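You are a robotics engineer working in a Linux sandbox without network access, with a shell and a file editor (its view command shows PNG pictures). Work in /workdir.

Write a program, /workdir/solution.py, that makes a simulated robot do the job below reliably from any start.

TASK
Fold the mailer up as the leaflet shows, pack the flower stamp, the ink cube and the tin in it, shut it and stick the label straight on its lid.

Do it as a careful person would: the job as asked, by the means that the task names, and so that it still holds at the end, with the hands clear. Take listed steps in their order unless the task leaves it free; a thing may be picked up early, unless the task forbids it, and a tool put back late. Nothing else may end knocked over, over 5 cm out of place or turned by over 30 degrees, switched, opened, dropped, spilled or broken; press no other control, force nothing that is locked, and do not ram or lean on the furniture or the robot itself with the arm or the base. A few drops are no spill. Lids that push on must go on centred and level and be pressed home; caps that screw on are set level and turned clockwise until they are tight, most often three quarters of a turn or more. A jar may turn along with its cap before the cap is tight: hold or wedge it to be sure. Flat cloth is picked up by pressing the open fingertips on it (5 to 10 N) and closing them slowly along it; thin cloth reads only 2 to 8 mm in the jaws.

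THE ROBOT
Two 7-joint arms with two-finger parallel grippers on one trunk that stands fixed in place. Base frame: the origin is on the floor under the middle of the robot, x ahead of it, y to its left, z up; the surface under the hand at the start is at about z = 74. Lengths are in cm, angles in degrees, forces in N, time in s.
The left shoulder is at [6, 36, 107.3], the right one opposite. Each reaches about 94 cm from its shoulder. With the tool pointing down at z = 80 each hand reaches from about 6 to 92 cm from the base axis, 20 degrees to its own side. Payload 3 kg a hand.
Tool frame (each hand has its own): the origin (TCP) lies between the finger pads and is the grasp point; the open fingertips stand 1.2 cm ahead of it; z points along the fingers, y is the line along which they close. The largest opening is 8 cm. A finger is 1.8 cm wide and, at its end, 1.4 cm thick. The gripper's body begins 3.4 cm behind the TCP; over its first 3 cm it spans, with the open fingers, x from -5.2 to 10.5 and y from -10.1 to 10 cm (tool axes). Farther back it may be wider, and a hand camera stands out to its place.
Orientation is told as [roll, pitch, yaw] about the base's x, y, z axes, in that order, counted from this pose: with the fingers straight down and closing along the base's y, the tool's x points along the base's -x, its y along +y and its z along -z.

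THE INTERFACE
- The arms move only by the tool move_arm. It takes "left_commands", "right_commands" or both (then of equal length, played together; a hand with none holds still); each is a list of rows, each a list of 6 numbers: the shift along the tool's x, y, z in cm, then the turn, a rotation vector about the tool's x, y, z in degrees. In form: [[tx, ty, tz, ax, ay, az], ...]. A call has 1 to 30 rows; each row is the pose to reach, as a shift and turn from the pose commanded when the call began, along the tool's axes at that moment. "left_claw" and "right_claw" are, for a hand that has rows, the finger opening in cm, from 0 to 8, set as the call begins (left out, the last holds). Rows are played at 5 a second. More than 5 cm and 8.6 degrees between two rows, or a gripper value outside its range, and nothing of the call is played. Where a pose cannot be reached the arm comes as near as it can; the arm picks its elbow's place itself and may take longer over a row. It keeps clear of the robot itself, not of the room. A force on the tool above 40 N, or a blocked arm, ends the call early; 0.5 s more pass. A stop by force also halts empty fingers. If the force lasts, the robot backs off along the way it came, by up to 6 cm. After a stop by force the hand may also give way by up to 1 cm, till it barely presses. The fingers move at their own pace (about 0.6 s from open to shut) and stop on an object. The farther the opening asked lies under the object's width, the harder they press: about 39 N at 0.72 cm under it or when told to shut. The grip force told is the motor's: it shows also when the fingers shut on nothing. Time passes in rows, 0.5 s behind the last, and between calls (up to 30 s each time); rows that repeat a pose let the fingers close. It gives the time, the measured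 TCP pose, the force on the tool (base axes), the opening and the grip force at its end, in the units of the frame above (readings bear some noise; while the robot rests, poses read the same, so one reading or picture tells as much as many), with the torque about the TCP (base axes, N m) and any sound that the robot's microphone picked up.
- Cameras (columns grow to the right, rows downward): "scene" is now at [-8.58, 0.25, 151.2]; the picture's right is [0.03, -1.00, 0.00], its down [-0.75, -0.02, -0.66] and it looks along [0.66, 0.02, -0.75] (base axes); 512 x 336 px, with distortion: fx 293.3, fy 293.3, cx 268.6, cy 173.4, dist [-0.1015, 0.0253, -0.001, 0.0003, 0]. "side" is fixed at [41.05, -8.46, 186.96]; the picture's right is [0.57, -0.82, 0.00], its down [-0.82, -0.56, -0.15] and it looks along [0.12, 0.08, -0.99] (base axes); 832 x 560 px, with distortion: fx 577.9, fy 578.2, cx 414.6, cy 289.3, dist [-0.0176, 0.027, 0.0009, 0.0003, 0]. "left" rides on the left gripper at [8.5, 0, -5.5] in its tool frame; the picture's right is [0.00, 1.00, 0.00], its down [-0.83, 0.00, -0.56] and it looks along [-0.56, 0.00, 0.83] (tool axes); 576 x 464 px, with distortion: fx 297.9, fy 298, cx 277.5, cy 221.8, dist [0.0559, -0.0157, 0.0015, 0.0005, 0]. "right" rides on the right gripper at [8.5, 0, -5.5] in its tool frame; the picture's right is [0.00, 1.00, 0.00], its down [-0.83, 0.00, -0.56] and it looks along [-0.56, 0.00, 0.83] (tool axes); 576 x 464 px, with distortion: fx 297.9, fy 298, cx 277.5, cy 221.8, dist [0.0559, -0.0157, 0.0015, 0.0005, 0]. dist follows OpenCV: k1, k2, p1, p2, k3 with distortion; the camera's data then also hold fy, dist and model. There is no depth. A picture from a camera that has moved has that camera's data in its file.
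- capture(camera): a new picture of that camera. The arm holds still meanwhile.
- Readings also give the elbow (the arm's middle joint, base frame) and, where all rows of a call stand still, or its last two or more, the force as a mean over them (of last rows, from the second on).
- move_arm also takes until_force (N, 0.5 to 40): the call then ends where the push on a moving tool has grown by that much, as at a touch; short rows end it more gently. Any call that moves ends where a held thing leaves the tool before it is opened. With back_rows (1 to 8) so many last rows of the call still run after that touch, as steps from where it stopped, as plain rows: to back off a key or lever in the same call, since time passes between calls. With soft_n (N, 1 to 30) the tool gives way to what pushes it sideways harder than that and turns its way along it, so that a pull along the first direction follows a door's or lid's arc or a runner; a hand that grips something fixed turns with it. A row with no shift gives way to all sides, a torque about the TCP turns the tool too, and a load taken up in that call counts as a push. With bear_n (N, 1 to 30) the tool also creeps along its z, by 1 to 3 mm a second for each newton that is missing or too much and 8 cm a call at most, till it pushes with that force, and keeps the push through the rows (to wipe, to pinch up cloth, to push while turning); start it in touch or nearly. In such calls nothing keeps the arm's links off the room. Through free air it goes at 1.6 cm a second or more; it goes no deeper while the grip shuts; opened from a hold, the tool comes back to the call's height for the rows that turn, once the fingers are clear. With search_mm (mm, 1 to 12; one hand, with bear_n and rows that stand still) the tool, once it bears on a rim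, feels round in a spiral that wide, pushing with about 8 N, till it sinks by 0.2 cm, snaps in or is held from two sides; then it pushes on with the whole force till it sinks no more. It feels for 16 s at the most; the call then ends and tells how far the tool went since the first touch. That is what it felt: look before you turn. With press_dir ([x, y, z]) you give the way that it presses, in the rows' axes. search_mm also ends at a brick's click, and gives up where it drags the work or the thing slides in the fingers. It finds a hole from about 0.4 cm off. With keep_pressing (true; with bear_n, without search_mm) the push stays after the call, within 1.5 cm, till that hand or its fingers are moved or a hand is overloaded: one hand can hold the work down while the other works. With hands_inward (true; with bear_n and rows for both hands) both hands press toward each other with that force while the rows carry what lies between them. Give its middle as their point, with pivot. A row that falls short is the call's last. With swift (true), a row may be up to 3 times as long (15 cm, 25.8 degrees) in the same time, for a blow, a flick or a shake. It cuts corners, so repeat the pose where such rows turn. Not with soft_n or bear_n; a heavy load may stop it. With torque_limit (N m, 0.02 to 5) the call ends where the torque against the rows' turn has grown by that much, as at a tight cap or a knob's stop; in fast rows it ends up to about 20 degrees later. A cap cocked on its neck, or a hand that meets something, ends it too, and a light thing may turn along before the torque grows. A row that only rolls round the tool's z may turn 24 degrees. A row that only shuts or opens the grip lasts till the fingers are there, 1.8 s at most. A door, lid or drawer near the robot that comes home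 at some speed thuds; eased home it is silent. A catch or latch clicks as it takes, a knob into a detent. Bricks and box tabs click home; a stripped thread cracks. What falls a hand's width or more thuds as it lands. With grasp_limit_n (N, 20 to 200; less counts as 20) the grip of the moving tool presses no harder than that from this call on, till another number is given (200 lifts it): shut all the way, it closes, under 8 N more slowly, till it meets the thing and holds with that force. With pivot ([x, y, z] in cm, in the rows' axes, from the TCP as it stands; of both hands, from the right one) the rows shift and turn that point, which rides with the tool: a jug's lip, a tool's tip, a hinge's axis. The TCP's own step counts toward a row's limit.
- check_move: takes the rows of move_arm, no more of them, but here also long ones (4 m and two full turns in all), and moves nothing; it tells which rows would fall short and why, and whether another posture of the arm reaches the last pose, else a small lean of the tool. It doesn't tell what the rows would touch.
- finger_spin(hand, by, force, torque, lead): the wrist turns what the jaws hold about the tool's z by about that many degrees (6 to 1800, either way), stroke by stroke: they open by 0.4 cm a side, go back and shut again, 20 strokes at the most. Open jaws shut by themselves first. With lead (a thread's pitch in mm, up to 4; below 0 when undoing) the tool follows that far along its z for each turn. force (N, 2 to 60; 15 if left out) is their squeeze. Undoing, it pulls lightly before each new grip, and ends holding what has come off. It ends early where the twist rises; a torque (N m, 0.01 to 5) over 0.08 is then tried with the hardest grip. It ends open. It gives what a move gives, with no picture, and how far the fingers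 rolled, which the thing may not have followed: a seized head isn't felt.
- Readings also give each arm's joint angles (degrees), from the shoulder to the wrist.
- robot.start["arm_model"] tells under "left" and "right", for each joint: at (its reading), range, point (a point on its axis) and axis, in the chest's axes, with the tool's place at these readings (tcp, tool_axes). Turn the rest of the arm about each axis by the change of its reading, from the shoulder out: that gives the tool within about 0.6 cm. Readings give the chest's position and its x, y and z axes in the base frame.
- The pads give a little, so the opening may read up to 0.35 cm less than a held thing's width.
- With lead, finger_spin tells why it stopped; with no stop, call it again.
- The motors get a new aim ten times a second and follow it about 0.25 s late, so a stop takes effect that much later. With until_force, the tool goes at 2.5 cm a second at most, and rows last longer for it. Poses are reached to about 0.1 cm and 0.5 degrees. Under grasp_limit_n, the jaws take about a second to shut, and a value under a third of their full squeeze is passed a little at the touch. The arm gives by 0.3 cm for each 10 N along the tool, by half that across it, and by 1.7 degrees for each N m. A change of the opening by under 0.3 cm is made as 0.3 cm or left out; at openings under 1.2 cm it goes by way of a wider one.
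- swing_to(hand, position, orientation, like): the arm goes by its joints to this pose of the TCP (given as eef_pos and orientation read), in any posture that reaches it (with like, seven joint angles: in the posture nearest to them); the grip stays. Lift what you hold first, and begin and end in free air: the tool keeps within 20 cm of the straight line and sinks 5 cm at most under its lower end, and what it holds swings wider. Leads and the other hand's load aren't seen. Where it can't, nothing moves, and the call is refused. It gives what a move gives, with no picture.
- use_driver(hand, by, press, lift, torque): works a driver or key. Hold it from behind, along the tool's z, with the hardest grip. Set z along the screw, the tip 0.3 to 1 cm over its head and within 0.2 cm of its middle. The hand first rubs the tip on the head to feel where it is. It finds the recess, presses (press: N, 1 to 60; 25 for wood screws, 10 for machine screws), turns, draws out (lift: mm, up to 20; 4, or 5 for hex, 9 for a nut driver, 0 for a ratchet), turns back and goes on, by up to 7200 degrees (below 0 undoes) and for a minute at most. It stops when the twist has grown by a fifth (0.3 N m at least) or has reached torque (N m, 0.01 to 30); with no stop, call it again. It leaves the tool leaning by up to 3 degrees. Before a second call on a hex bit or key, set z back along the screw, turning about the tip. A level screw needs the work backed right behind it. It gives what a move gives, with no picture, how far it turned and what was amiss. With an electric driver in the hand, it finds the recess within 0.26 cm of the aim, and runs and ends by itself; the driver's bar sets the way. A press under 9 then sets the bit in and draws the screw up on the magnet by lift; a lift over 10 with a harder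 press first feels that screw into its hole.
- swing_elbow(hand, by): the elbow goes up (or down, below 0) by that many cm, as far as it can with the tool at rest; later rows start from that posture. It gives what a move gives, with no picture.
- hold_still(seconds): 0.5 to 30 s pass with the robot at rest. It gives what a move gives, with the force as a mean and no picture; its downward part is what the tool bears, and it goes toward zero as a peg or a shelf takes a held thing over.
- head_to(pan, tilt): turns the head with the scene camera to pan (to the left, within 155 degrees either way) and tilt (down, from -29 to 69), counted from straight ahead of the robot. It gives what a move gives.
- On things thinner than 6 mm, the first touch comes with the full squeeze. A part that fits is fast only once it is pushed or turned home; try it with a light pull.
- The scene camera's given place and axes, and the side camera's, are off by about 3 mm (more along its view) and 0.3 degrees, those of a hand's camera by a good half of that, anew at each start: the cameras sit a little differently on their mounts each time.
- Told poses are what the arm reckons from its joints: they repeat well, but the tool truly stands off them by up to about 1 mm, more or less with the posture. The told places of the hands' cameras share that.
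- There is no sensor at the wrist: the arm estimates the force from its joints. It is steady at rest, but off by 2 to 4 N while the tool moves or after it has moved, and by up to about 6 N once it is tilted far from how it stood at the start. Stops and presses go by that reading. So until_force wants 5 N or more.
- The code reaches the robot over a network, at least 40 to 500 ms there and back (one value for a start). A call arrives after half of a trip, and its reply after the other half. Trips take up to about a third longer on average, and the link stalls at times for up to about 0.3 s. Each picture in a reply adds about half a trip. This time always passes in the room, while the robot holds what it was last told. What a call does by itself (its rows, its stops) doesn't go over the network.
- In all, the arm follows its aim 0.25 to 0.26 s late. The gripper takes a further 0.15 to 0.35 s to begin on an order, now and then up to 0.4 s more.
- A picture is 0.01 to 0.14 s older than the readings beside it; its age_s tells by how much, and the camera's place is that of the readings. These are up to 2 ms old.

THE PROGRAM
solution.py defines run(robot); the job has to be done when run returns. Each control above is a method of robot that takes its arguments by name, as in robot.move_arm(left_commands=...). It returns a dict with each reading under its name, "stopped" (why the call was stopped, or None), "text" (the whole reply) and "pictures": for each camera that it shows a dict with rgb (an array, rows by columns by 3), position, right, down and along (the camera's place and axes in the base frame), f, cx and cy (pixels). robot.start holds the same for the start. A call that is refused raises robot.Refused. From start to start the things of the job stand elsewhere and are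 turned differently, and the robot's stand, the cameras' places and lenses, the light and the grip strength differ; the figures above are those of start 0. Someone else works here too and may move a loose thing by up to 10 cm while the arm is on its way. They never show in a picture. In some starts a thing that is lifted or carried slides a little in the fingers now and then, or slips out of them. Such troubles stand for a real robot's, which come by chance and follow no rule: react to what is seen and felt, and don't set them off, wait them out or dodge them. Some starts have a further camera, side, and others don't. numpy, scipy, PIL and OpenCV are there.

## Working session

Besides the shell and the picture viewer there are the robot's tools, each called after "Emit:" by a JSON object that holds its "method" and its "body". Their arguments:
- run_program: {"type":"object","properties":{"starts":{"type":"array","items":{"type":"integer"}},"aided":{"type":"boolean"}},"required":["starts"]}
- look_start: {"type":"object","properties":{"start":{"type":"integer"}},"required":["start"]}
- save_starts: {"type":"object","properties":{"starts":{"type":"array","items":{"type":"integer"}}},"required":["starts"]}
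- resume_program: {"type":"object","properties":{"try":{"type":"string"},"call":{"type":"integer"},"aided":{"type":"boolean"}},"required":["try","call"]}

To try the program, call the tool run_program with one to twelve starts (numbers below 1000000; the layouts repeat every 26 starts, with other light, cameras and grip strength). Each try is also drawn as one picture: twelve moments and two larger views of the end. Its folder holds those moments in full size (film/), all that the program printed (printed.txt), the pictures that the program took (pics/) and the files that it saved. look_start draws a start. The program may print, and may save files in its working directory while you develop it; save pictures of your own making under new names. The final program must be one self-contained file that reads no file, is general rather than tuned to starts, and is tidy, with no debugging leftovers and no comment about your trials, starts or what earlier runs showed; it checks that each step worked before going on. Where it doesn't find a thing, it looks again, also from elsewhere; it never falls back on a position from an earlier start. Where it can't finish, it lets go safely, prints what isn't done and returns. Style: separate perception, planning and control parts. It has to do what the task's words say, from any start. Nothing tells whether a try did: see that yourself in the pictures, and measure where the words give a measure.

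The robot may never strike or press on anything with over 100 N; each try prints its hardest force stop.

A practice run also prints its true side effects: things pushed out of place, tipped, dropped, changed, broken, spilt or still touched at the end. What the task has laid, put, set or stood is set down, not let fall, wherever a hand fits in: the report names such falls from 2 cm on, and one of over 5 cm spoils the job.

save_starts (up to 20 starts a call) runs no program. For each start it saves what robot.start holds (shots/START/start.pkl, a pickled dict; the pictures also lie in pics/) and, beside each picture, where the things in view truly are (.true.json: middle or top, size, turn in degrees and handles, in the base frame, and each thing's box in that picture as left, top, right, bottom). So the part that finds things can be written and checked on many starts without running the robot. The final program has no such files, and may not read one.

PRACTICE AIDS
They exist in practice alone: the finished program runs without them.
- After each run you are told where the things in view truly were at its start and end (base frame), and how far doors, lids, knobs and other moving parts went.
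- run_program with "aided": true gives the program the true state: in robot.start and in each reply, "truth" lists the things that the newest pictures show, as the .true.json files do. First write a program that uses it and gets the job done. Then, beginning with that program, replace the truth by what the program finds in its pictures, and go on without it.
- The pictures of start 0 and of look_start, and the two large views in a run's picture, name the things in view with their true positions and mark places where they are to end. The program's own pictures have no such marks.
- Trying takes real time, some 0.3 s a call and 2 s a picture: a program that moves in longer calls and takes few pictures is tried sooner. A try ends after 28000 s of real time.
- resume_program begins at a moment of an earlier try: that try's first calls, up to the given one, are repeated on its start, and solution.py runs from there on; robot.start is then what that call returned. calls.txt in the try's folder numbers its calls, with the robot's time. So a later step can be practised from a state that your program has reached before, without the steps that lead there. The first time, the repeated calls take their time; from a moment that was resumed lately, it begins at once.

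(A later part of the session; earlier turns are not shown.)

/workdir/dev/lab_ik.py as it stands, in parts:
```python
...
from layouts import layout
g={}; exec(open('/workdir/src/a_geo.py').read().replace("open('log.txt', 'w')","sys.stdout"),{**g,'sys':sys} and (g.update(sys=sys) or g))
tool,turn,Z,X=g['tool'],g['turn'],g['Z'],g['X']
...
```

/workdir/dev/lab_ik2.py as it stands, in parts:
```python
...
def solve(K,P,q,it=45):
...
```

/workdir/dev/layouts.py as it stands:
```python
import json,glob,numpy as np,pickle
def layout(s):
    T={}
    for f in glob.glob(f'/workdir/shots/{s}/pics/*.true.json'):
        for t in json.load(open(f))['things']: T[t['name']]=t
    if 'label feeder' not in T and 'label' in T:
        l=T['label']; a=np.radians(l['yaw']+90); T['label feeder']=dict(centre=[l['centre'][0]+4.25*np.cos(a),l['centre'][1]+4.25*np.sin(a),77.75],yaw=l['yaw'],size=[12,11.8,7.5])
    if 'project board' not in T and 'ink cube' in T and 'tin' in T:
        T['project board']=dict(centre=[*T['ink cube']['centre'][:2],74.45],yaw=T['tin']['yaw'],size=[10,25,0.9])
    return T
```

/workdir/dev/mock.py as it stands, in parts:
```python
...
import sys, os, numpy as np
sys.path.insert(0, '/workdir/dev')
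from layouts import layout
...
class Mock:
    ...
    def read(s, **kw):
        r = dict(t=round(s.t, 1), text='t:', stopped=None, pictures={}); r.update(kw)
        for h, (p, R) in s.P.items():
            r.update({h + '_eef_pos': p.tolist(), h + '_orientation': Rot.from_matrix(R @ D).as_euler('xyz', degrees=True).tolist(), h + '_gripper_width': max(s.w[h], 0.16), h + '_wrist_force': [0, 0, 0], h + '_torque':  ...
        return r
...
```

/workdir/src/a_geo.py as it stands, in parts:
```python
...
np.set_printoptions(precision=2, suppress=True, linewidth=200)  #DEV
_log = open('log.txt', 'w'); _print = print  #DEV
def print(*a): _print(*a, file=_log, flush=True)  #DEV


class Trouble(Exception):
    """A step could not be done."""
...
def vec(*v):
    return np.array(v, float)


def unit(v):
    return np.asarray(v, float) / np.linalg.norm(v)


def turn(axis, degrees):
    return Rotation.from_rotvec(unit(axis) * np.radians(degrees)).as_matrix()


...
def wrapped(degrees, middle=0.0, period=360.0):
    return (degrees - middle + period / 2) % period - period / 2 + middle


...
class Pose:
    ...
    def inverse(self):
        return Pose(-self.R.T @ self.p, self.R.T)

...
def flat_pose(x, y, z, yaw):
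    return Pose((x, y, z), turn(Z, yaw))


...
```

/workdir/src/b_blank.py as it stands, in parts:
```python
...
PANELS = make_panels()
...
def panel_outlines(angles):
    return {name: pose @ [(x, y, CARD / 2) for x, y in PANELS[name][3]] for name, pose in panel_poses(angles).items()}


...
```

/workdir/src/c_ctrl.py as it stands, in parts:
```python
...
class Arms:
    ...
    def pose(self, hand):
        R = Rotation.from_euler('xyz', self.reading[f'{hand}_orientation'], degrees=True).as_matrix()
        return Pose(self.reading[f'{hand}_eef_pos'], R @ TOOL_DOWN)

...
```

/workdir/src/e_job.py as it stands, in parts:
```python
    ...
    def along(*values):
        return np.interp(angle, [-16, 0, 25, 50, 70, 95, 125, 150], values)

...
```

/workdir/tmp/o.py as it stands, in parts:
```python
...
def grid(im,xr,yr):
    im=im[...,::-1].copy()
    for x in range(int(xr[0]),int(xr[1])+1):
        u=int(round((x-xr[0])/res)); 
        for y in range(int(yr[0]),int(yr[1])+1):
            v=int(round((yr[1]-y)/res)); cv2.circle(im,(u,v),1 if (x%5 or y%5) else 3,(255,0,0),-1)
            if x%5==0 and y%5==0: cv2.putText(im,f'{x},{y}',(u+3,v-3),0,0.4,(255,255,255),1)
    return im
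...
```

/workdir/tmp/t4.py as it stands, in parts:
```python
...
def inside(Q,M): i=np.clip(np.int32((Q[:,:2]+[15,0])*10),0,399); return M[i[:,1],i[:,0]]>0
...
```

```bash
cd /workdir && cat > src/bb_see.py <<'E'


# ---------------------------------------------------------------------------
# Perception
# ---------------------------------------------------------------------------

TABLE = 74.0
BOARD_TOP = TABLE + 0.9
LABEL_HEIGHT = TABLE + 7.5
BOARD_SIZE, FEEDER_SIZE, LABEL_SIZE = (10.0, 25.0), (12.0, 11.8), (5.6, 8.0)
FEEDER_BEHIND = 4.25        # from the label's middle to the feeder's
PINK, BLUE, GREY = vec(17, 30), vec(-35, 42), vec(-12, 23)      # hues against the table's wood


def ramp(values, low, high):
    return np.clip((values - low) / (high - low), 0, 1)


class View:
    """A picture without lens distortion, in tones that don't depend on the light:
    redness, blueness and brightness, each in per cent over the table's wood."""

    def __init__(self, picture, correction=Pose()):
        left, _, right = np.linalg.svd(np.column_stack([picture['right'], picture['down'], picture['along']]))
        self.pose = Pose(picture['position'], left @ right) @ correction
        self.lens = np.array([[picture['f'], 0, picture['cx']], [0, picture.get('fy', picture['f']), picture['cy']], [0, 0, 1.0]])
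        rgb = cv2.undistort(np.float32(picture['rgb']), self.lens, np.float64(picture.get('dist', np.zeros(5))))
        self.rgb = rgb  #DEV
        red, green, blue = np.moveaxis(100 * np.log(cv2.GaussianBlur(rgb, (0, 0), 0.6) + 4), -1, 0)
        self.tones = np.dstack([red - green, blue - green, green])
        table = self.from_above(TABLE, (62, 0), (22, 65), 0.5)[0].reshape(-1, 3)
        wood = table[(table[:, 0] - table[:, 1] > 20) & (table[:, 0] + table[:, 1] < 5) & (table[:, 2] > 400)]
        if len(wood) < 50:
            raise Trouble('the table is not in view')
        self.tones -= np.median(wood, axis=0)

    def pixels(self, points, pose=None):
        local = (pose or self.pose).inverse() @ points
        return (local / np.maximum(local[..., 2:], 0.1) @ self.lens.T)[..., :2]

    def from_above(self, height, middle, reach, grain):
        """The tones on a level plane, rows along x and columns along y, and the cells' places."""
        xs, ys = (m + np.arange(-r, r, grain) for m, r in zip(middle, np.broadcast_to(reach, 2)))
        places = np.dstack(np.meshgrid(xs, ys, indexing='ij'))
        pixels = np.float32(self.pixels(np.dstack([places, np.full(places.shape[:2], height)])))
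        return cv2.remap(self.tones, pixels, None, cv2.INTER_LINEAR, borderValue=(0, 0, -300)), places


def hue_near(tones, hue, tolerance):
    return np.linalg.norm(tones[..., :2] - hue, axis=-1) < tolerance


def card_and_wood(tones):
    """How far each tone is card rather than wood, and whether it is one of the two at all."""
    share = tones[..., :2] @ PINK / (PINK @ PINK)
    astray = tones[..., :2] @ unit((-PINK[1], PINK[0]))
    known = (astray < 11) & (astray > -18) & (tones[..., 2] > -150)
    return np.float32(ramp(share, 0.2, 0.8)), cv2.erode(np.float32(known), np.ones((3, 3)))


def largest_patch(mask):
    count, labels, stats, _ = cv2.connectedComponentsWithStats(np.uint8(mask))
    return labels == 1 + stats[1:, cv2.CC_STAT_AREA].argmax() if count > 1 else np.zeros_like(mask, bool)


def rectangle(size, middle=(0, 0)):
    return lambda x, y: (abs(x - middle[0]) < size[0] / 2) & (abs(y - middle[1]) < size[1] / 2)


def disc(radius):
    return lambda x, y: np.hypot(x, y) < radius


def best_match(feature, places, inside, around, reach, yaws):
    """Where, and turned how, the feature stands out most within one shape against a larger one.
    Returns the contrast, the place and the yaw."""
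    grain = places[1, 0, 0] - places[0, 0, 0]
    ticks = np.arange(-round(reach / grain), round(reach / grain) + 1) * grain
    cells = np.dstack(np.meshgrid(ticks, ticks, indexing='ij'))
    found = []
    for yaw in yaws:
        local = np.moveaxis(cells @ turn(Z, yaw)[:2, :2], -1, 0)
        core, rim = inside(*local), around(*local) & ~inside(*local)
        contrast = cv2.filter2D(np.float32(feature), -1, np.float32(core / core.sum() - rim / rim.sum()),
                                borderType=cv2.BORDER_REPLICATE)
        found.append((contrast.max(), places[np.unravel_index(contrast.argmax(), contrast.shape)], yaw))
    return max(found, key=lambda match: match[0])


def find_table_span(scene):
    """The x of the table's front edge, and that of the leaflet's foot."""
    tones, places = scene.from_above(TABLE, (62, 0), (47, 40), 0.5)
    xs, (card, known) = places[:, 0, 0], card_and_wood(tones)
    top = np.mean((known > 0) & (tones[..., 2] > -30 - 20 * card), axis=1)
    edge = xs[np.argmax(cv2.blur(top, (1, 9)).ravel() > 0.55)]
    paper = cv2.erode(np.uint8(hue_near(tones, GREY, 10) & (tones[..., 2] > -15)), np.ones((3, 3)))
    wide = (paper.sum(axis=1) > 20) & (xs > edge + 42)
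    return edge, xs[np.argmax(wide)] - 1.5 if wide.any() else xs[-1]


def find_board(scene):
    tones, places = scene.from_above(BOARD_TOP, (57, 25), (35, 45), 0.4)
    contrast, place, yaw = best_match(hue_near(tones, BLUE, 14), places, rectangle(BOARD_SIZE),
                                      rectangle(np.add(BOARD_SIZE, 4)), 17, range(0, 180, 4))
    return flat_pose(*place, BOARD_TOP, yaw) if contrast > 0.3 else None


def find_label(view, near=None):
    """The label on its dark feeder, its y pointing away from its free end."""
    feeder = rectangle((10, 10), (0, FEEDER_BEHIND))
    if near is None:
        tones, places = view.from_above(LABEL_HEIGHT, (57, -35), 33, 0.3)
        contrast, place, yaw = best_match(np.clip(tones[..., 2], -60, 40), places, rectangle(LABEL_SIZE), feeder, 11,
                                          range(-150, -29, 4))
        return flat_pose(*place, LABEL_HEIGHT, yaw) if contrast > 50 else None
    tones, places = view.from_above(LABEL_HEIGHT, near.p[:2], 8, 0.05)
    paper = cv2.morphologyEx(np.uint8(hue_near(tones, GREY, 13) & (tones[..., 2] > 0)), cv2.MORPH_CLOSE, np.ones((9, 9)))
    contrast, place, yaw = best_match(paper, places, rectangle(LABEL_SIZE), rectangle(np.add(LABEL_SIZE, 1)), 6,
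                                      near.yaw + np.arange(-12, 12.1, 0.5))
    return flat_pose(*place, LABEL_HEIGHT, yaw) if contrast > 0.6 else None


def find_flat_blank(scene):
    """A first guess at the pose of the flat blank."""
    tones, places = scene.from_above(TABLE, (58, 0), (36, 50), 0.5)
    card, known = card_and_wood(tones)
    outlines = [np.float32(outline) for _, _, _, outline in PANELS.values()]

    def blank(x, y):
        sheet = np.zeros((130, 130), np.uint8)
        for outline in outlines:
            cv2.fillPoly(sheet, [np.int32(outline * 2 + 65.5)], 1)
        return cv2.remap(sheet, np.float32(x * 2 + 65), np.float32(y * 2 + 65), cv2.INTER_NEAREST) > 0

    contrast, place, yaw = best_match(card * known, places, blank, rectangle((48, 48), (0, 8.5)), 40, range(-180, 180, 5))
    return flat_pose(*place, TABLE, yaw) if contrast > 0.5 else None


class Outline:
    """Compares the card seen in a view with the outline that the mailer would have."""

    def __init__(self, view, box):
        self.view = view
        corners = view.pixels(box @ [(x, y, z) for x in (-26, 26) for y in (-17, 34) for z in (0, 22)])
        size = view.tones.shape[1::-1]
        self.first, last = (np.clip(bound, 0, size).astype(int) for bound in (corners.min(axis=0), corners.max(axis=0)))
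        self.card, self.known = card_and_wood(view.tones[self.first[1]:last[1], self.first[0]:last[0]])
        self.pixel = np.linalg.norm(view.pose.p - box.p) / view.lens[0, 0]

    def drawn(self, outlines, camera=None):
        sheet = np.zeros(np.multiply(self.card.shape, 3), np.uint8)
        for outline in outlines:
            corners = (self.view.pixels(outline, camera) - self.first) * 3 + 1
            cv2.fillPoly(sheet, [np.int32(np.clip(corners, -9000, 9000) * 16)], 255, shift=4)
        return np.float32(cv2.resize(sheet, self.card.shape[::-1], interpolation=cv2.INTER_AREA)) / 255

    def misfit(self, outlines, blur, camera=None):
        """Drawn less seen, smoothed over `blur` cm."""
        misfit = cv2.GaussianBlur((self.drawn(outlines, camera) - self.card) * self.known, (0, 0), max(blur / self.pixel, 0.8))
        return misfit * self.pixel


def descend(misfit, nudges, spreads, blurs):
    """Least squares from coarse to fine. `spreads` tell how far each value is likely to be from zero."""
    values = np.zeros(len(nudges))
    for blur in blurs:
        for _ in range(5):
            now = misfit(values, blur)
            slopes = np.array([(misfit(values + nudge, blur) - misfit(values - nudge, blur)) / (2 * nudge.sum())
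                               for nudge in np.diag(nudges)])
            weights = np.diag((0.3 / np.asarray(spreads)) ** 2)
            change = -np.linalg.solve(slopes @ slopes.T + weights, slopes @ now + weights @ values)
            values += change
            if np.all(abs(change) < 0.15 * np.asarray(nudges)):
                break
    return values


def mailer_outlines(box, angles):
    return [box @ outline for outline in panel_outlines(angles).values()]


def fit_mailer(views, box, angles, free=(), blurs=(1.5, 0.6, 0.15)):
    """Refines the mailer's pose and the `free` ones of its folds by its outline."""
    sights = [Outline(view, box) for view in views]

    def state(values):
        folds = {name: angles.get(name, 0) + value for name, value in zip(free, values[3:])}
        return box @ flat_pose(*values[:2], 0, values[2]), {**angles, **folds}

    def misfit(values, blur):
        outlines = mailer_outlines(*state(values))
        return np.concatenate([sight.misfit(outlines, blur).ravel() for sight in sights])

    return state(descend(misfit, [0.15, 0.15, 0.5] + [2.0] * len(free), [3, 3, 10] + [25] * len(free), blurs))


def fit_camera(view, box):
    """The correction of a camera's pose that makes it see the flat blank at `box`."""
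    sight, outlines = Outline(view, box), mailer_outlines(box, {})

    def correction(values):
        return Pose(values[:3], Rotation.from_rotvec(values[3:], degrees=True).as_matrix())

    def misfit(values, blur):
        return 3 * sight.misfit(outlines, blur, view.pose @ correction(values)).ravel()

    return correction(descend(misfit, [0.15, 0.15, 0.6, 0.1, 0.1, 0.5], [0.3, 0.3, 0.5, 0.3, 0.3, 0.3], (0.8, 0.15)))
E
cat > dev/see.py <<'E'
import sys, os, pickle, time; sys.path.insert(0,'/workdir/dev')
from layouts import layout
exec(''.join(open('/workdir/src/'+f).read() for f in ('a_geo.py','b_blank.py','bb_see.py')).replace("open('log.txt', 'w')","sys.stdout"))
def start(s): return pickle.load(open(f'/workdir/shots/{s}/start.pkl','rb'))
def err(p,t,period=360): return None if p is None or t is None else (p.p[:2]-t['centre'][:2]).round(2).tolist()+[round(float(wrapped(p.yaw-t['yaw'],0,period)),1)]
E
cat > tmp/t.py <<'E'
import sys; sys.path.insert(0,'/workdir/dev')
from see import *
from multiprocessing import Pool
def one(s):
    S=start(s); T=layout(s); t0=time.time(); v=View(S['pictures']['scene']); b=find_flat_blank(v); t1=time.time(); f=fit_mailer([v],b,{})[0]; t2=time.time()
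    h=fit_mailer([View(S['pictures'][c]) for c in ('left','right')],f,{},blurs=(0.6,0.15))[0]; t3=time.time()
    return f"{s} span {np.round(find_table_span(v))} board {err(find_board(v),T['project board'],180)} lab {err(find_label(v),T['label'])} blank {err(f,T['mailer'])} hands {err(h,T['mailer'])} t {t1-t0:.1f} {t2-t1:.1f} {t3-t2:.1f}"
for r in Pool(2).imap(one,range(26)): print(r)
E
OMP_NUM_THREADS=1 python3 tmp/t.py
```

```text
0 span [39. 90.] board [0.2, 1.3, -1.0] lab [1.2, 1.2, -1.0] blank [0.68, 1.19, 0.8] hands [-0.28, -0.03, 0.3] t 0.2 0.1 0.3
1 span [39. 90.] board [0.1, 0.2, -2.0] lab [0.9, 0.5, 0.0] blank [0.67, 0.59, 0.2] hands [-0.26, -0.06, 0.1] t 0.2 0.1 0.2
2 span [34. 84.] board [0.1, 0.6, 0.0] lab [1.1, 0.1, -1.0] blank [0.67, 0.55, -0.2] hands [-0.3, -0.09, -0.1] t 0.2 0.0 0.2
3 span [38. 85.] board [-1.4, -0.0, 1.0] lab [-0.3, 0.1, 0.0] blank [-0.48, 0.05, -0.3] hands [-0.29, 0.13, 0.2] t 0.2 0.0 0.1
4 span [38. 89.] board [-0.8, -0.6, 0.0] lab [0.6, -0.0, 0.0] blank [0.03, -0.04, 0.5] hands [-0.11, 0.19, 0.3] t 0.2 0.0 0.2
5 span [34. 86.] board [0.6, 0.8, -1.0] lab [1.4, 0.5, 0.0] blank [0.89, 0.49, 0.0] hands [-0.34, 0.04, 0.1] t 0.2 0.1 0.2
6 span [38. 84.] board [-0.8, -0.9, 2.0] lab [-0.3, -0.3, 1.0] blank [-0.27, -0.35, 0.2] hands [-0.03, -0.0, -0.0] t 0.2 0.0 0.2
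7 span [24. 76.] board [-0.0, 0.5, -2.0] lab [1.0, 0.1, 1.0] blank [0.69, 0.27, -0.1] hands [-0.04, 0.14, -0.2] t 0.2 0.0 0.2
8 span [34. 84.] board [-0.5, -0.0, 1.0] lab [0.1, 0.3, 0.0] blank [0.04, 0.25, -0.3] hands [-0.12, 0.16, -0.4] t 0.2 0.0 0.2
9 span [28. 78.] board [-1.4, -0.5, 1.0] lab [-0.6, -0.3, -2.0] blank [-0.78, -0.27, -0.2] hands [-0.16, 0.05, 0.2] t 0.2 0.0 0.2
10 span [38. 87.] board [-0.0, -0.6, -9.0] lab [0.5, 0.3, -1.0] blank [0.31, 0.51, 0.1] hands [0.08, 0.07, 0.2] t 0.2 0.0 0.1
11 span [28. 80.] board [-0.2, 0.1, -2.0] lab [0.2, 0.2, 2.0] blank [0.03, 0.17, -0.4] hands [-0.11, -0.1, -0.2] t 0.2 0.1 0.2
12 span [28. 78.] board [-0.3, 0.1, 0.0] lab [0.4, 0.1, 1.0] blank [0.13, 0.11, 0.5] hands [-0.06, -0.03, -0.5] t 0.2 0.1 0.2
13 span [28. 78.] board [-0.4, 0.1, -1.0] lab [-0.3, 0.2, 1.0] blank [-0.19, 0.13, -0.4] hands [0.06, -0.09, 0.1] t 0.2 0.0 0.1
14 span [29. 80.] board [1.0, 0.2, -2.0] lab [1.2, -0.2, 0.0] blank [0.98, 0.06, -0.1] hands [-0.05, -0.15, 0.1] t 0.2 0.0 0.2
15 span [38. 88.] board [-0.3, -0.0, -1.0] lab [0.6, 0.4, 0.0] blank [0.24, 0.37, 0.2] hands [-0.15, 0.04, 0.1] t 0.2 0.0 0.2
16 span [24. 74.] board [-0.2, -0.2, 0.0] lab [0.6, -0.1, 1.0] blank [0.42, 0.17, -0.1] hands [0.0, 0.12, -0.2] t 0.2 0.0 0.2
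17 span [38. 89.] board [-0.8, -0.0, 0.0] lab [0.5, 0.1, 3.0] blank [-0.08, 0.31, 0.8] hands [0.05, -0.32, 0.4] t 0.2 0.1 0.2
18 span [34. 86.] board [0.4, -0.0, 1.0] lab [1.2, -0.1, 1.0] blank [0.97, 0.18, 0.2] hands [-0.2, 0.01, 0.3] t 0.2 0.1 0.2
19 span [23. 72.] board [-0.7, 0.1, 1.0] lab [0.2, -0.1, 0.0] blank [-0.06, 0.1, 0.3] hands [-0.22, -0.16, 0.3] t 0.2 0.0 0.1
20 span [28. 78.] board [-0.1, -0.4, -3.0] lab [0.4, 0.3, 0.0] blank [0.39, 0.24, -0.4] hands [0.05, 0.06, -0.6] t 0.2 0.0 0.1
21 span [34. 82.] board [-0.8, -0.3, 0.0] lab [-0.2, -0.0, -2.0] blank [0.1, -0.03, -0.7] hands [-0.15, -0.12, -0.8] t 0.2 0.0 0.1
22 span [45. 98.] board [1.0, -0.6, 2.0] lab [2.6, -1.1, 3.0] blank [1.67, -0.66, 0.3] hands [0.02, -0.07, 0.0] t 0.2 0.1 0.2
23 span [24. 75.] board [0.1, -0.1, -1.0] lab [0.6, -0.2, 0.0] blank [0.3, -0.03, -0.0] hands [-0.21, -0.28, -0.1] t 0.2 0.0 0.2
24 span [32. 84.] board [-0.5, -0.2, 3.0] lab [0.2, -0.0, -2.0] blank [-0.07, 0.12, -0.1] hands [-0.23, -0.03, -0.2] t 0.2 0.0 0.2
25 span [34. 84.] board [-0.7, -0.4, -2.0] lab [0.2, -0.1, -2.0] blank [-0.04, -0.01, 0.4] hands [0.2, 0.09, 0.4] t 0.2 0.0 0.1
```

```bash
cd /workdir && cat > src/bc_plan.py <<'E'


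# ---------------------------------------------------------------------------
# Planning: where the work is done
# ---------------------------------------------------------------------------

WORK_YAW = -90.0            # the front wall faces the robot
# Zones (x from, to, y from, to) in the blank's frame that the card or the hands need. The hands pass over
# the low board, but not over the feeder. The left half is folded at one place, the rest at a second.
BLANK_ZONES = [(-21.5, 21.5, -6, 6), (-14, 14, -12, 22), (-8, 8, 22, 29.5)]
FIRST_LOW_ZONES = BLANK_ZONES + [(-25.3, -21, -2, 6)]
FIRST_HIGH_ZONES = BLANK_ZONES + [(0, 23, -14, 10), (20, 30, -3, 1)]
SECOND_LOW_ZONES = [(-11, 22, -12, 12)]
SECOND_HIGH_ZONES = [(0, 26, -14, -4), (0, 34, -4, 2.5), (0, 32, 2.5, 12), (0, 19, 12, 16)]


def footprint(pose, size):
    ticks = np.linspace(-0.5, 0.5, 9)
    return (pose @ [(size[0] * a, size[1] * b, 0) for a in ticks for b in ticks])[:, :2]


def intrusion(zones, stands, points, margin=1.5):
    """For each stand (x, y, yaw) of the blank, how deep the points come into its zones."""
    stands = np.asarray(stands, float)
    dx, dy = (points[:, k] - stands[..., k, None] for k in (0, 1))
    cos, sin = np.cos(np.radians(stands[..., 2:])), np.sin(np.radians(stands[..., 2:]))
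    x, y = cos * dx + sin * dy, cos * dy - sin * dx
    depths = [np.minimum(np.minimum(x - x0, x1 - x), np.minimum(y - y0, y1 - y)).max(axis=-1) for x0, x1, y0, y1 in zones]
    return np.maximum(np.max(depths, axis=0) + margin, 0)


class Room:
    """What stands round the mailer."""

    def __init__(self, edge, leaflet, board, label):
        self.edge, self.leaflet = edge, leaflet
        self.board = footprint(board, BOARD_SIZE)
        self.feeder = footprint(label @ Pose((0, FEEDER_BEHIND - 1, 0)), np.add(FEEDER_SIZE, (0, 2)))

    def places(self):
        """The two places that leave the hands most room within their reach."""
        x, y = (grid.ravel() for grid in np.meshgrid(np.arange(38, 54, 0.5), np.arange(-20, 18, 0.5)))
        stands = np.column_stack([x, y, np.full(len(x), WORK_YAW)])

        def over(excess):
            return np.maximum(excess, 0) ** 2

        first = (intrusion(FIRST_LOW_ZONES, stands, self.board) ** 2 + intrusion(FIRST_HIGH_ZONES, stands, self.feeder) ** 2
                 + 3 * over(41.5 + 0.6 * np.maximum(abs(y) - 8, 0) - x) + 3 * over(x - 49.5 + 0.6 * np.maximum(abs(y + 4) - 7, 0))
                 + 2 * over(self.edge + 7 - x) + over(x + 33 - self.leaflet) + 0.02 * (x - 46) ** 2 + 0.01 * (y + 3) ** 2)
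        second = (intrusion(SECOND_LOW_ZONES, stands, self.board) ** 2 + intrusion(SECOND_HIGH_ZONES, stands, self.feeder) ** 2
                  + 3 * over(39 + 0.4 * np.maximum(abs(y - 2) - 6, 0) - x) + 3 * over(x - 50) + 3 * over(abs(y - 4) - 12)
                  + 2 * over(self.edge + 7.5 - x) + 0.03 * (x - 47) ** 2 + 0.01 * (y - 1) ** 2)
        self.costs = first.min(), second.min()  #DEV
        return [flat_pose(x[k], y[k], TABLE, WORK_YAW) for k in (first.argmin(), second.argmin())]

    def way(self, start, goal):
        """Poses by which the blank is drawn from start to goal without sweeping anything along."""
        a, b = vec(*start.p[:2], wrapped(start.yaw, goal.yaw)), vec(*goal.p[:2], goal.yaw)
        shifts = np.arange(-12, 12.1, 2)
        stops = np.array([(a + b) / 2 + (dx, dy, share * (b - a)[2])
                          for dx in shifts for dy in shifts for share in (-0.5, -0.25, 0, 0.25, 0.5)])[:, None]
        shares = np.linspace(0.125, 1, 8)[:, None]
        ways = np.concatenate([a + (stops - a) * shares, stops + (b - stops) * shares], axis=1)
        leaflet = np.column_stack([np.full(21, self.leaflet), np.linspace(-30, 30, 21)])
        cost = sum(intrusion(BLANK_ZONES, ways, points) ** 2 for points in (self.board, self.feeder, leaflet)).sum(axis=1)
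        cost += (np.maximum(max(self.edge + 7, 40) - ways[..., 0], 0) ** 2).sum(axis=1)
        cost += 0.01 * (((stops[:, 0] - (a + b) / 2) * (1, 1, 0.2)) ** 2).sum(axis=1)
        self.costs += (cost.min(),)  #DEV
        return [flat_pose(x, y, TABLE, yaw) for x, y, yaw in ways[cost.argmin()]]
E
sed -i "s/('a_geo.py','b_blank.py','bb_see.py')/('a_geo.py','b_blank.py','bb_see.py','bc_plan.py')/" dev/see.py
cat > tmp/t.py <<'E'
import sys; sys.path.insert(0,'/workdir/dev')
from see import *
from multiprocessing import Pool
def tp(t): return flat_pose(*t['centre'][:2],74,t['yaw'])
def one(s):
    S=start(s); T=layout(s); v=View(S['pictures']['scene']); R=Room(*find_table_span(v),tp(T['project board']),tp(T['label']))
    g1,g2=R.places(); w=R.way(tp(T['mailer']),g1); st=lambda g:[[*g.p[:2],g.yaw]]
    d=[intrusion(z,st(g),p,0)[0] for z,g,p in ((FIRST_LOW_ZONES,g1,R.board),(FIRST_HIGH_ZONES,g1,R.feeder),(SECOND_LOW_ZONES,g2,R.board),(SECOND_HIGH_ZONES,g2,R.feeder))]
    wd=[max(intrusion(BLANK_ZONES,st(g),p,0)[0] for g in w) for p in (R.board,R.feeder)]
    return f"{s} span {R.edge:.0f} {R.leaflet:.0f} from {tp(T['mailer']).p[:2].round()} {T['mailer']['yaw']:.0f} via {w[7].p[:2].round()} {w[7].yaw:.0f} G1 {g1.p[:2]} G2 {g2.p[:2]} cost {np.round(R.costs,1)} depth {np.round(d,1)} way {np.round(wd,1)}"
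for r in Pool(2).imap(one,range(26)): print(r)
E
OMP_NUM_THREADS=1 python3 tmp/t.py | sed 's/  */ /g'
```

```text
0 span 39 90 from [58. -2.] -125 via [50. -0.] -99 G1 [46. -3.] G2 [47. 4.5] cost [0. 0.1 0.4] depth [0. 0. 0. 0.] way [0. 0.]
1 span 39 90 from [61. -3.] -19 via [53. 2.] -54 G1 [46. 2.5] G2 [47. 11.5] cost [0.3 1.1 0. ] depth [0. 0. 0. 0.] way [0. 0.]
2 span 34 84 from [51. 3.] -80 via [49. 0.] -85 G1 [46. -3.] G2 [47. 5.5] cost [0. 0.2 0. ] depth [0. 0. 0. 0.] way [0. 0.]
3 span 38 85 from [60. -8.] -177 via [ 49. -13.] -134 G1 [45.5 -9.5] G2 [46.5 -2. ] cost [0.5 0.1 0.5] depth [0. 0. 0. 0.] way [0. 0.]
4 span 38 89 from [ 55. -10.] -95 via [ 50. -10.] -94 G1 [ 45.5 -10. ] G2 [46. 1.] cost [0.6 0. 0. ] depth [0. 0. 0. 0.] way [0. 0.]
5 span 34 86 from [ 55. -21.] -13 via [ 47. -17.] -51 G1 [43. -9.5] G2 [47. -0.5] cost [0.6 0. 0.1] depth [0. 0. 0. 0.] way [0. 0.]
6 span 38 84 from [50. 0.] -91 via [48. -1.] -90 G1 [45.5 -2.5] G2 [45.5 10. ] cost [0. 0.9 0. ] depth [0. 0. 0. 0.] way [0. 0.]
7 span 24 76 from [41. 0.] -105 via [41. 1.] -98 G1 [41.5 1. ] G2 [47. 11.5] cost [0.6 1.5 0. ] depth [0. 0. 0. 0.] way [0. 0.]
8 span 34 84 from [50. -3.] -72 via [ 44. -10.] -85 G1 [43.5 -8.5] G2 [47. 2.5] cost [0.5 0. 0.3] depth [0. 0. 0. 0.] way [0. 0.]
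9 span 28 78 from [43. 8.] -64 via [40. -1.] -64 G1 [45. 1.5] G2 [44.5 11. ] cost [ 1. 1.3 13.5] depth [0. 0. 0. 0.] way [1.3 0. ]
10 span 38 87 from [55. 5.] -77 via [50. 1.] -84 G1 [46. -3.] G2 [46.5 1. ] cost [0. 0. 0.] depth [0. 0. 0. 0.] way [0. 0.]
11 span 28 80 from [44. -7.] -127 via [ 45. -18.] -127 G1 [41.5 -8. ] G2 [47. -1.5] cost [0.8 0.1 3.9] depth [0. 0. 0. 0.] way [0. 0.]
12 span 28 78 from [50. 4.] 138 via [43. 5.] -156 G1 [44. -2.5] G2 [45. 8.] cost [0.1 0.6 0.5] depth [0. 0. 0. 0.] way [0. 0.]
13 span 28 78 from [45. 12.] -105 via [44. 11.] -98 G1 [43.5 10. ] G2 [50. 16.5] cost [1.8 7. 0. ] depth [0. 0. 0. 0.4] way [0. 0.]
14 span 29 80 from [45. -5.] -59 via [45. -5.] -74 G1 [45. -4.5] G2 [46. 4.5] cost [0. 0.2 0. ] depth [0. 0. 0. 0.] way [0. 0.]
15 span 38 88 from [51. -3.] -69 via [48. -3.] -79 G1 [46. -3.] G2 [46. 1.] cost [0. 0. 0.] depth [0. 0. 0. 0.] way [0. 0.]
16 span 24 74 from [41. 7.] -102 via [41. 5.] -96 G1 [41. 3.5] G2 [46. 16.5] cost [14. 4.6 2.6] depth [0. 1.9 0. 0. ] way [0. 0.]
17 span 38 89 from [56. 12.] -147 via [51. 2.] -104 G1 [46. -3.] G2 [46.5 1.5] cost [0. 0. 0.1] depth [0. 0. 0. 0.] way [0. 0.]
18 span 34 86 from [48. 5.] -96 via [41. -5.] -90 G1 [42. -3.] G2 [43.5 10.5] cost [ 0.3 1.3 21.2] depth [0. 0. 0. 0.] way [2.2 0. ]
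19 span 23 72 from [41. -3.] -81 via [39. -7.] -83 G1 [41. 1.] G2 [45.5 6.5] cost [16.3 0.5 16.2] depth [1.8 0. 0. 0. ] way [1.4 0. ]
20 span 28 78 from [44. -1.] -26 via [43. -1.] -58 G1 [42.5 -1.5] G2 [47. 10.] cost [0.3 0.9 0. ] depth [0. 0. 0. 0.] way [0. 0.]
21 span 34 82 from [50. -4.] -116 via [47. -2.] -103 G1 [44. 0.] G2 [47. 9.] cost [0.2 0.6 0. ] depth [0. 0. 0. 0.] way [0. 0.]
22 span 45 98 from [56. -1.] -118 via [ 53. -17.] -90 G1 [50.5 -9.5] G2 [51. 1.] cost [ 8.3 8. 17.6] depth [0. 0. 0. 0.] way [1.1 0. ]
23 span 24 75 from [40. 1.] -90 via [40. 5.] -90 G1 [43. 8.] G2 [44.5 16. ] cost [12.1 6.1 39.8] depth [1.3 0. 0. 0.4] way [1.2 0.2]
24 span 32 84 from [ 54. -13.] -32 via [ 39. -15.] -76 G1 [ 44.5 -12. ] G2 [43.5 -2.5] cost [6.1 0.7 8.3] depth [0.8 0. 0. 0. ] way [0. 0.]
25 span 34 84 from [50. -4.] -84 via [48. -4.] -87 G1 [46. -4.5] G2 [46.5 2. ] cost [0. 0. 0.] depth [0. 0. 0. 0.] way [0. 0.]
```

```bash
cd /workdir && sed 's/ q=.*//' runs/050_start25/log.txt | cut -c1-170 | grep -v -E "rocked|raised|>>|^[0-9]+ (30|60|36|72|88|B88|B120|half)" | head -120
```

```text
== lift_front call 0
0 to front: (50.1,-3.6,0.1 -84 0) 
20 edge beyond 0.01 floor 0.03: (50.1,-3.6,0.1 -84 0)  | r p=[  5.   -12.86   1.28] F=[-0.9 -0.2 -2.4] w=0.0
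32 front over: (50.3,-3.6,0.1 -83 0) F=103 | r p=[ 5.32 -5.6   5.56] F=[-0.5 -0.4  1.1] w=0.0
40 front up: f~57 (50.3,-3.6,0.1 -83 0) 
== place_blank call 14
40 to pinch: f~57 (50.3,-3.6,0.1 -83 0) 
50 pinched: (48.2,-4.2,0.2 -83 0) F=89 | r p=[ 5.04 -5.81  4.91] F=[-0.5  1.7 -1.6] w=0.16
52 placed: (43.1,-5.3,0.2 -90 1) F=89
60 pressed: (43.1,-5.3,0.2 -90 1) F=89
72 over: (51.4,-5.4,5.6 -90 112) F=13 B=112 | r p=[ 5.14 13.41 14.83] F=[2.  0.5 1. ] w=0.16
77 unpressed: (49.8,-5.3,6.2 -90 77) F=39 B=75
81 down: (43.1,-5.3,0.2 -90 1) F=89 B=50
83 open: (44.7,-5.1,0.1 -89 0) F=42 B=51
84 free: (44.7,-5.1,0.1 -89 0) F=42 B=51
== first_half call 32
94 to deep front: b~51 (44.7,-5.2,0.1 -89 0) F=42
107 deep front: f~30 (44.8,-5.1,0.1 -89 0) B=39 | r p=[4.3  3.71 4.09] F=[-1.1  0.2  0. ] w=7.97
110 front done: (44.8,-5.1,0.1 -89 0) F=30 B=41
110 to deep back: (44.8,-5.1,0.1 -89 0) F=30 B=41
120 behind: f~30 (44.8,-5.1,0.1 -89 0) B=83 lid=2 | r p=[ 3.05  9.43 20.81] F=[-0.9  1.8 -2.3] w=0.0
132 deep back: (44.8,-5.2,0.1 -89 0) B=147 lid=2 Lbe=-14 Rbe=-14 | r p=[3.   2.56 4.18] F=[-1.9  3.6  2.9] w=0.0
135 back done: f~31 (44.7,-5.2,0.1 -89 0) B=85
140 away: (44.8,-5.2,0.1 -89 0) F=30 B=85
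== left_half call 53
158 at back ear: f~31 b~83 (44.7,-5.1,0.1 -89 0)  | l p=[-13.82   4.66   3.23] F=[-0.1 -1.3  0.8] w=6.03
170 deep back ear: (44.8,-5.1,0.1 -89 0) F=30 B=73 Lbe=150 | l p=[-2.27  2.16  4.05] F=[-0.3 -1.4 -0.1] w=6.03
172 back ear back: f~30 b~73 (44.8,-5.1,0.1 -89 0) Lbe=88 | l p=[-10.19  -0.25   4.12] F=[ 1.4 -1.3 -0.3] w=6.03
177 at front ear: b~73 (44.8,-5.1,0.1 -89 0) F=28 Lfe=-2 Lbe=88 | l p=[-10.21  -6.44   4.13] F=[-0.9 -0.3  1. ] w=6.03
189 deep front ear: (44.8,-5.1,0.1 -89 0) F=30 B=73 Lfe=-2 Lbe=88 | l p=[-2.11 -2.7   4.25] F=[-0.3  0.4 -1. ] w=6.03
191 front ear back: b~73 (44.8,-5.1,0.1 -89 0) F=30 Lfe=-2 Lbe=88 | l p=[-7.49 -1.77  4.12] F=[0.5 0.2 0. ] w=6.03
192 ears done: b~73 (44.8,-5.1,0.1 -89 0) F=30 Lfe=-2 Lbe=88
201 back righted: f~30 b~85 (44.8,-5.1,0.1 -89 0) Lbe=88 | l p=[-17.47   4.27  14.58] F=[ 2.2 -0.7  0.4] w=8.0
207 front righted: b~85 (44.8,-5.1,0.1 -89 0) F=30 Lfe=-2 Lbe=88 | l p=[-4.07 -8.25 11.17] F=[-0.3 -0.1 -0.6] w=6.0
218 edge beyond 0.17 floor 0.04: f~30 b~85 (44.8,-5.2,0.1 -89 0) Lbe=88 | l p=[-22.58  -1.02   1.31] F=[-2.4 -0.2 -0.4] w=0.0
221 holder: f~30 b~85 (44.8,-5.2,0.1 -89 0) Lt=13 Li=22 Lbe=88 | r p=[18.07 -1.05  1.53] F=[ 1.7 -1.  26. ] w=5.48
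227 over: f~31 b~85 (44.8,-5.2,0.1 -89 0) Lt=9 Li=124 Lbe=88 | l p=[-13.13  -1.03   5.08] F=[-1.5  0.9  1. ] w=0.0
229 inner up: f~31 b~85 (44.8,-5.2,0.1 -89 0) Li=68 Lbe=88 | l p=[-18.17  -1.01   9.54] F=[-0.  -1.2 -0.1] w=0.0
237 pinched: f~31 b~85 (44.8,-5.2,0.1 -89 0) Li=89 Lbe=88 | l p=[-15.22  -0.95   5.63] F=[-2.1 -0.5  4.4] w=0.16
248 opened: f~31 b~85 (44.8,-5.2,0.1 -89 0) Lo=44 Li=55 Lbe=88 | l p=[-7.36 -0.97 12.01] F=[-1.   0.6  0.6] w=4.77
250 free: f~31 b~85 (44.8,-5.2,0.1 -89 0) Lo=44 Li=55 Lbe=88 | l p=[-17.46  -1.01  13.36] F=[ 0.5 -0.3  0.1] w=4.77
258 upright: f~28 (44.8,-5.2,0.1 -89 0) B=85 Lo=90 Lt=6 Li=106 Lbe=90 | l p=[-6.12 -1.04  6.17] F=[-0.6 -0.5  1.6] w=5.08
259 down: f~28 (44.8,-5.2,0.1 -89 0) B=85 Lo=89 Lt=8 Li=116 Lbe=89 | l p=[-6.16 -0.97  4.98] F=[ 0.1 -0.3  1.2] w=5.08
266 rolled: f~31 b~85 (44.8,-5.2,0.1 -89 0) Lo=90 Lt=46 Li=129 Lbe=90 | l p=[-8.14 -0.98  3.53] F=[ 2.  -1.3 -0.6] w=0.99
270 pressed: f~31 b~85 (44.8,-5.2,0.1 -89 0) Lo=90 Lt=89 Li=90 Lbe=91 | l p=[-8.14 -0.93  2.97] F=[-4.2 -2.8 19.4] w=0.87
280 squeezed: f~31 b~87 (44.8,-5.2,0.2 -89 0) Lo=90 Lt=90 Li=90 Lbe=90 | l p=[-8.29 -0.9   2.96] F=[-3.9  0.1 12.2] w=0.6
284 released: f~31 b~87 (44.8,-5.2,0.1 -89 0) Lo=90 Lt=89 Li=90 Lbe=90 | l p=[-8.2  -0.98 11.54] F=[ 0.5  0.5 -0.4] w=3.01
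== move_over call 113
290 wall taken: (44.8,-5.2,0.1 -89 0) F=30 B=87 Lo=90 Lt=90 Li=90 Lbe=90 | l p=[-8.37 -0.91  5.71] F=[-0.2 -1.1  1.2] w=0.63
295 slid: (43.0,1.9,0.1 -90 0) F=30 B=87 Lo=90 Lt=89 Li=91 Lbe=90 | l p=[-8.29 -0.9  11.72] F=[-1.1  0.9 -0.9] w=4.03
305 wall held: (43.0,1.9,0.1 -90 0) F=30 B=87 Lo=90 Lt=89 Li=91 Lbe=91 | l p=[-9.36 -2.45  7.15] F=[-2.8 -4.5 20. ] w=0.0
== right_half call 121
309 at back ear: f~29 b~87 (43.0,1.9,0.1 -90 0) Lo=90 Lt=89 Li=91 Lbe=91 | r p=[13.87  4.69  3.18] F=[-1.4  0.5 -1.3] w=5.98
322 deep back ear: f~28 (43.1,1.8,0.1 -90 0) B=87 lid=-6 Lo=90 Lt=88 Li=91 Lbe=91 Rbe=157 | r p=[2.23 2.13 4.11] F=[-0.3 -2.6 -0.5] w=5.98
325 back ear back: f~30 (43.1,1.8,0.1 -90 0) Lo=90 Lt=88 Li=91 Lbe=91 Rbe=92 | r p=[10.16 -0.23  4.07] F=[0.1 1.2 0. ] w=5.98
330 at front ear: f~26 (43.1,1.8,0.1 -90 0) Lo=90 Lt=88 Li=91 Lbe=91 Rfe=-2 Rbe=92 | r p=[10.1  -6.43  4.03] F=[-1.2  1.   0.7] w=5.97
342 deep front ear: (43.1,1.7,0.1 -90 0) F=27 B=87 Lo=90 Lt=88 Li=91 Lbe=91 Rfe=-2 Rbe=92 | r p=[ 2.04 -2.78  4.26] F=[-0.8  0.  -1.4] w=5.98
344 front ear back: (43.1,1.7,0.1 -90 0) F=27 Lo=90 Lt=88 Li=91 Lbe=91 Rfe=-2 Rbe=92 | r p=[ 7.38 -1.8   4.13] F=[-0.7 -0.9  0.6] w=5.98
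345 ears done: f~27 (43.1,1.7,0.1 -90 0) Lo=90 Lt=88 Li=91 Lbe=91 Rfe=-2 Rbe=92
355 edge beyond 0.15 floor 0.06: (43.1,1.9,0.1 -90 0) F=27 Lo=90 Lt=88 Li=91 Lbe=90 | r p=[22.6  -1.    1.23] F=[ 0.2 -0.4 -1.7] w=0.0
358 holder: (43.1,2.1,0.1 -90 0) F=27 Lo=90 Lt=88 Li=91 Lbe=91 Rt=16 Ri=18 | l p=[-10.15  -2.39   6.9 ] F=[-3.8 -0.4  2.1] w=0.0
364 over: f~27 (43.1,1.9,0.1 -90 0) Lo=90 Lt=88 Li=91 Lbe=90 Rt=13 Ri=119 Rbe=92 | r p=[13.21 -0.99  5.18] F=[ 1.  -0.9 -0.1] w=0.0
366 inner up: f~27 (43.1,1.8,0.1 -89 0) Lo=90 Lt=88 Li=91 Lbe=90 Rt=5 Ri=65 | r p=[18.16 -1.03  9.63] F=[-0.1 -0.4  0.4] w=0.0
374 pinched: f~26 (43.3,1.7,0.1 -90 0) Lo=90 Lt=88 Li=91 Lbe=90 Rt=5 Ri=85 Rbe=92 | r p=[15.21 -1.01  5.5 ] F=[-3.1 -0.4 -0.4] w=0.16
385 opened: f~26 (43.3,1.9,0.1 -90 0) Lo=90 Lt=88 Li=91 Lbe=90 Ro=44 Rt=5 Ri=53 Rbe=92 | r p=[ 7.31 -0.98 11.84] F=[ 1.1 -0.2  1. ] w=4.83
387 free: (43.3,1.6,0.1 -90 0) F=27 Lo=90 Lt=88 Li=91 Lbe=90 Rt=5 Ri=53 | r p=[17.44 -0.99 13.29] F=[-2.2  0.9  1. ] w=4.83
395 upright: f~27 (43.4,1.8,0.1 -90 0) Lo=90 Lt=88 Li=91 Lbe=90 Ro=90 Rt=11 Ri=101 Rbe=92 | r p=[ 6.13 -1.02  6.22] F=[ 1.5 -0.5 -0.5] w=4.84
396 down: f~27 (43.4,1.8,0.1 -90 0) Lo=90 Lt=88 Li=91 Lbe=90 Ro=90 Rt=12 Ri=112 Rbe=92 | r p=[ 6.11 -1.06  5.02] F=[ 0.1 -2.8  1.2] w=4.83
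404 rolled: f~26 (43.4,1.7,0.1 -90 0) Lo=90 Lt=88 Li=91 Lbe=90 Ro=90 Rt=46 Ri=129 Rbe=90 | r p=[ 8.19 -1.02  3.59] F=[-1.6  0.4 -1.7] w=0.87
408 pressed: f~26 (43.5,1.7,0.1 -90 0) Lo=90 Lt=88 Li=91 Lbe=90 Ro=90 Rt=63 Ri=113 Rbe=90 | r p=[ 8.16 -0.95  3.18] F=[ 3.1 -4.8 19.1] w=0.93
419 squeezed: f~26 (43.5,1.9,0.1 -90 0) Lo=90 Lt=88 Li=91 Lbe=90 Ro=90 Rt=90 Ri=90 Rbe=90 | r p=[ 8.14 -0.86  3.  ] F=[ 1.9  0.6 11.4] w=0.63
423 released: f~26 (43.6,1.7,0.1 -90 0) Lo=90 Lt=88 Li=91 Lbe=90 Ro=90 Rt=89 Ri=90 Rbe=90 | r p=[ 8.19 -0.91 11.43] F=[-2.2 -0.4 -2.1] w=3.02
== pack_all call 175
429 to tin: (43.6,1.7,0.1 -90 0) Lo=90 Lt=88 Lbe=90 Ro=90 Rt=89 Rbe=90
435 gripped: f~26 (43.6,1.7,0.1 -90 0) Lo=90 Lt=88 Li=91 Lbe=90 Rt=89 | l p=[-27.25   1.31   2.59] F=[0.3 0.1 2.1] w=4.25
442 lowered: (43.6,1.7,0.1 -90 0) F=27 B=89 Lo=90 Lt=88 Li=91 Lbe=90 Ro=90 Rt=89 Ri=90 Rbe=90 | l p=[0.01 1.32 3.22] F=[-1.   0.2  1.4] w=4.25
444 packed: (43.6,1.7,0.1 -90 0) B=89 Lt=88 Li=91 Ro=90 Rt=89 Ri=90 | l p=[ 0.03  0.41 11.56] F=[-1.2 -0.3 -0.7] w=5.15
444 to ink cube: (43.6,1.7,0.1 -90 0) B=89 Lt=88 Li=91 Ro=90 Rt=89 Ri=90
['line 839, in run', 'e 1, in <module>', 'line 825, in pack_all', 'line 796, in pack', 'line 256, in go', 'line 226, in move', 'line 252, in _play', "    raise Trouble('a
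== end call 185
```

```bash
cd /workdir && cat > tmp/t.py <<'E'
import sys; sys.path.insert(0,'/workdir/dev')
from see import *
import json
rows=[]
for s in (0,1,2,6,7,9,16,18):
    S=start(s); T=layout(s); v=View(S['pictures']['left']); r=[]
    for n in ('tin','ink cube','flower stamp'):
        t=T[n]; v2=View(S['pictures']['left']); v2.tones=v.rgb
        r.append(v2.from_above(t['foot_top_z'][1],t['centre'][:2],4,0.05)[0][::-1,::-1].clip(0,255))
    rows.append(np.vstack(r))
cv2.imwrite('tmp/a.png',np.hstack(rows)[...,::-1].astype(np.uint8))
E
python3 tmp/t.py
```

```text
(no output)
```

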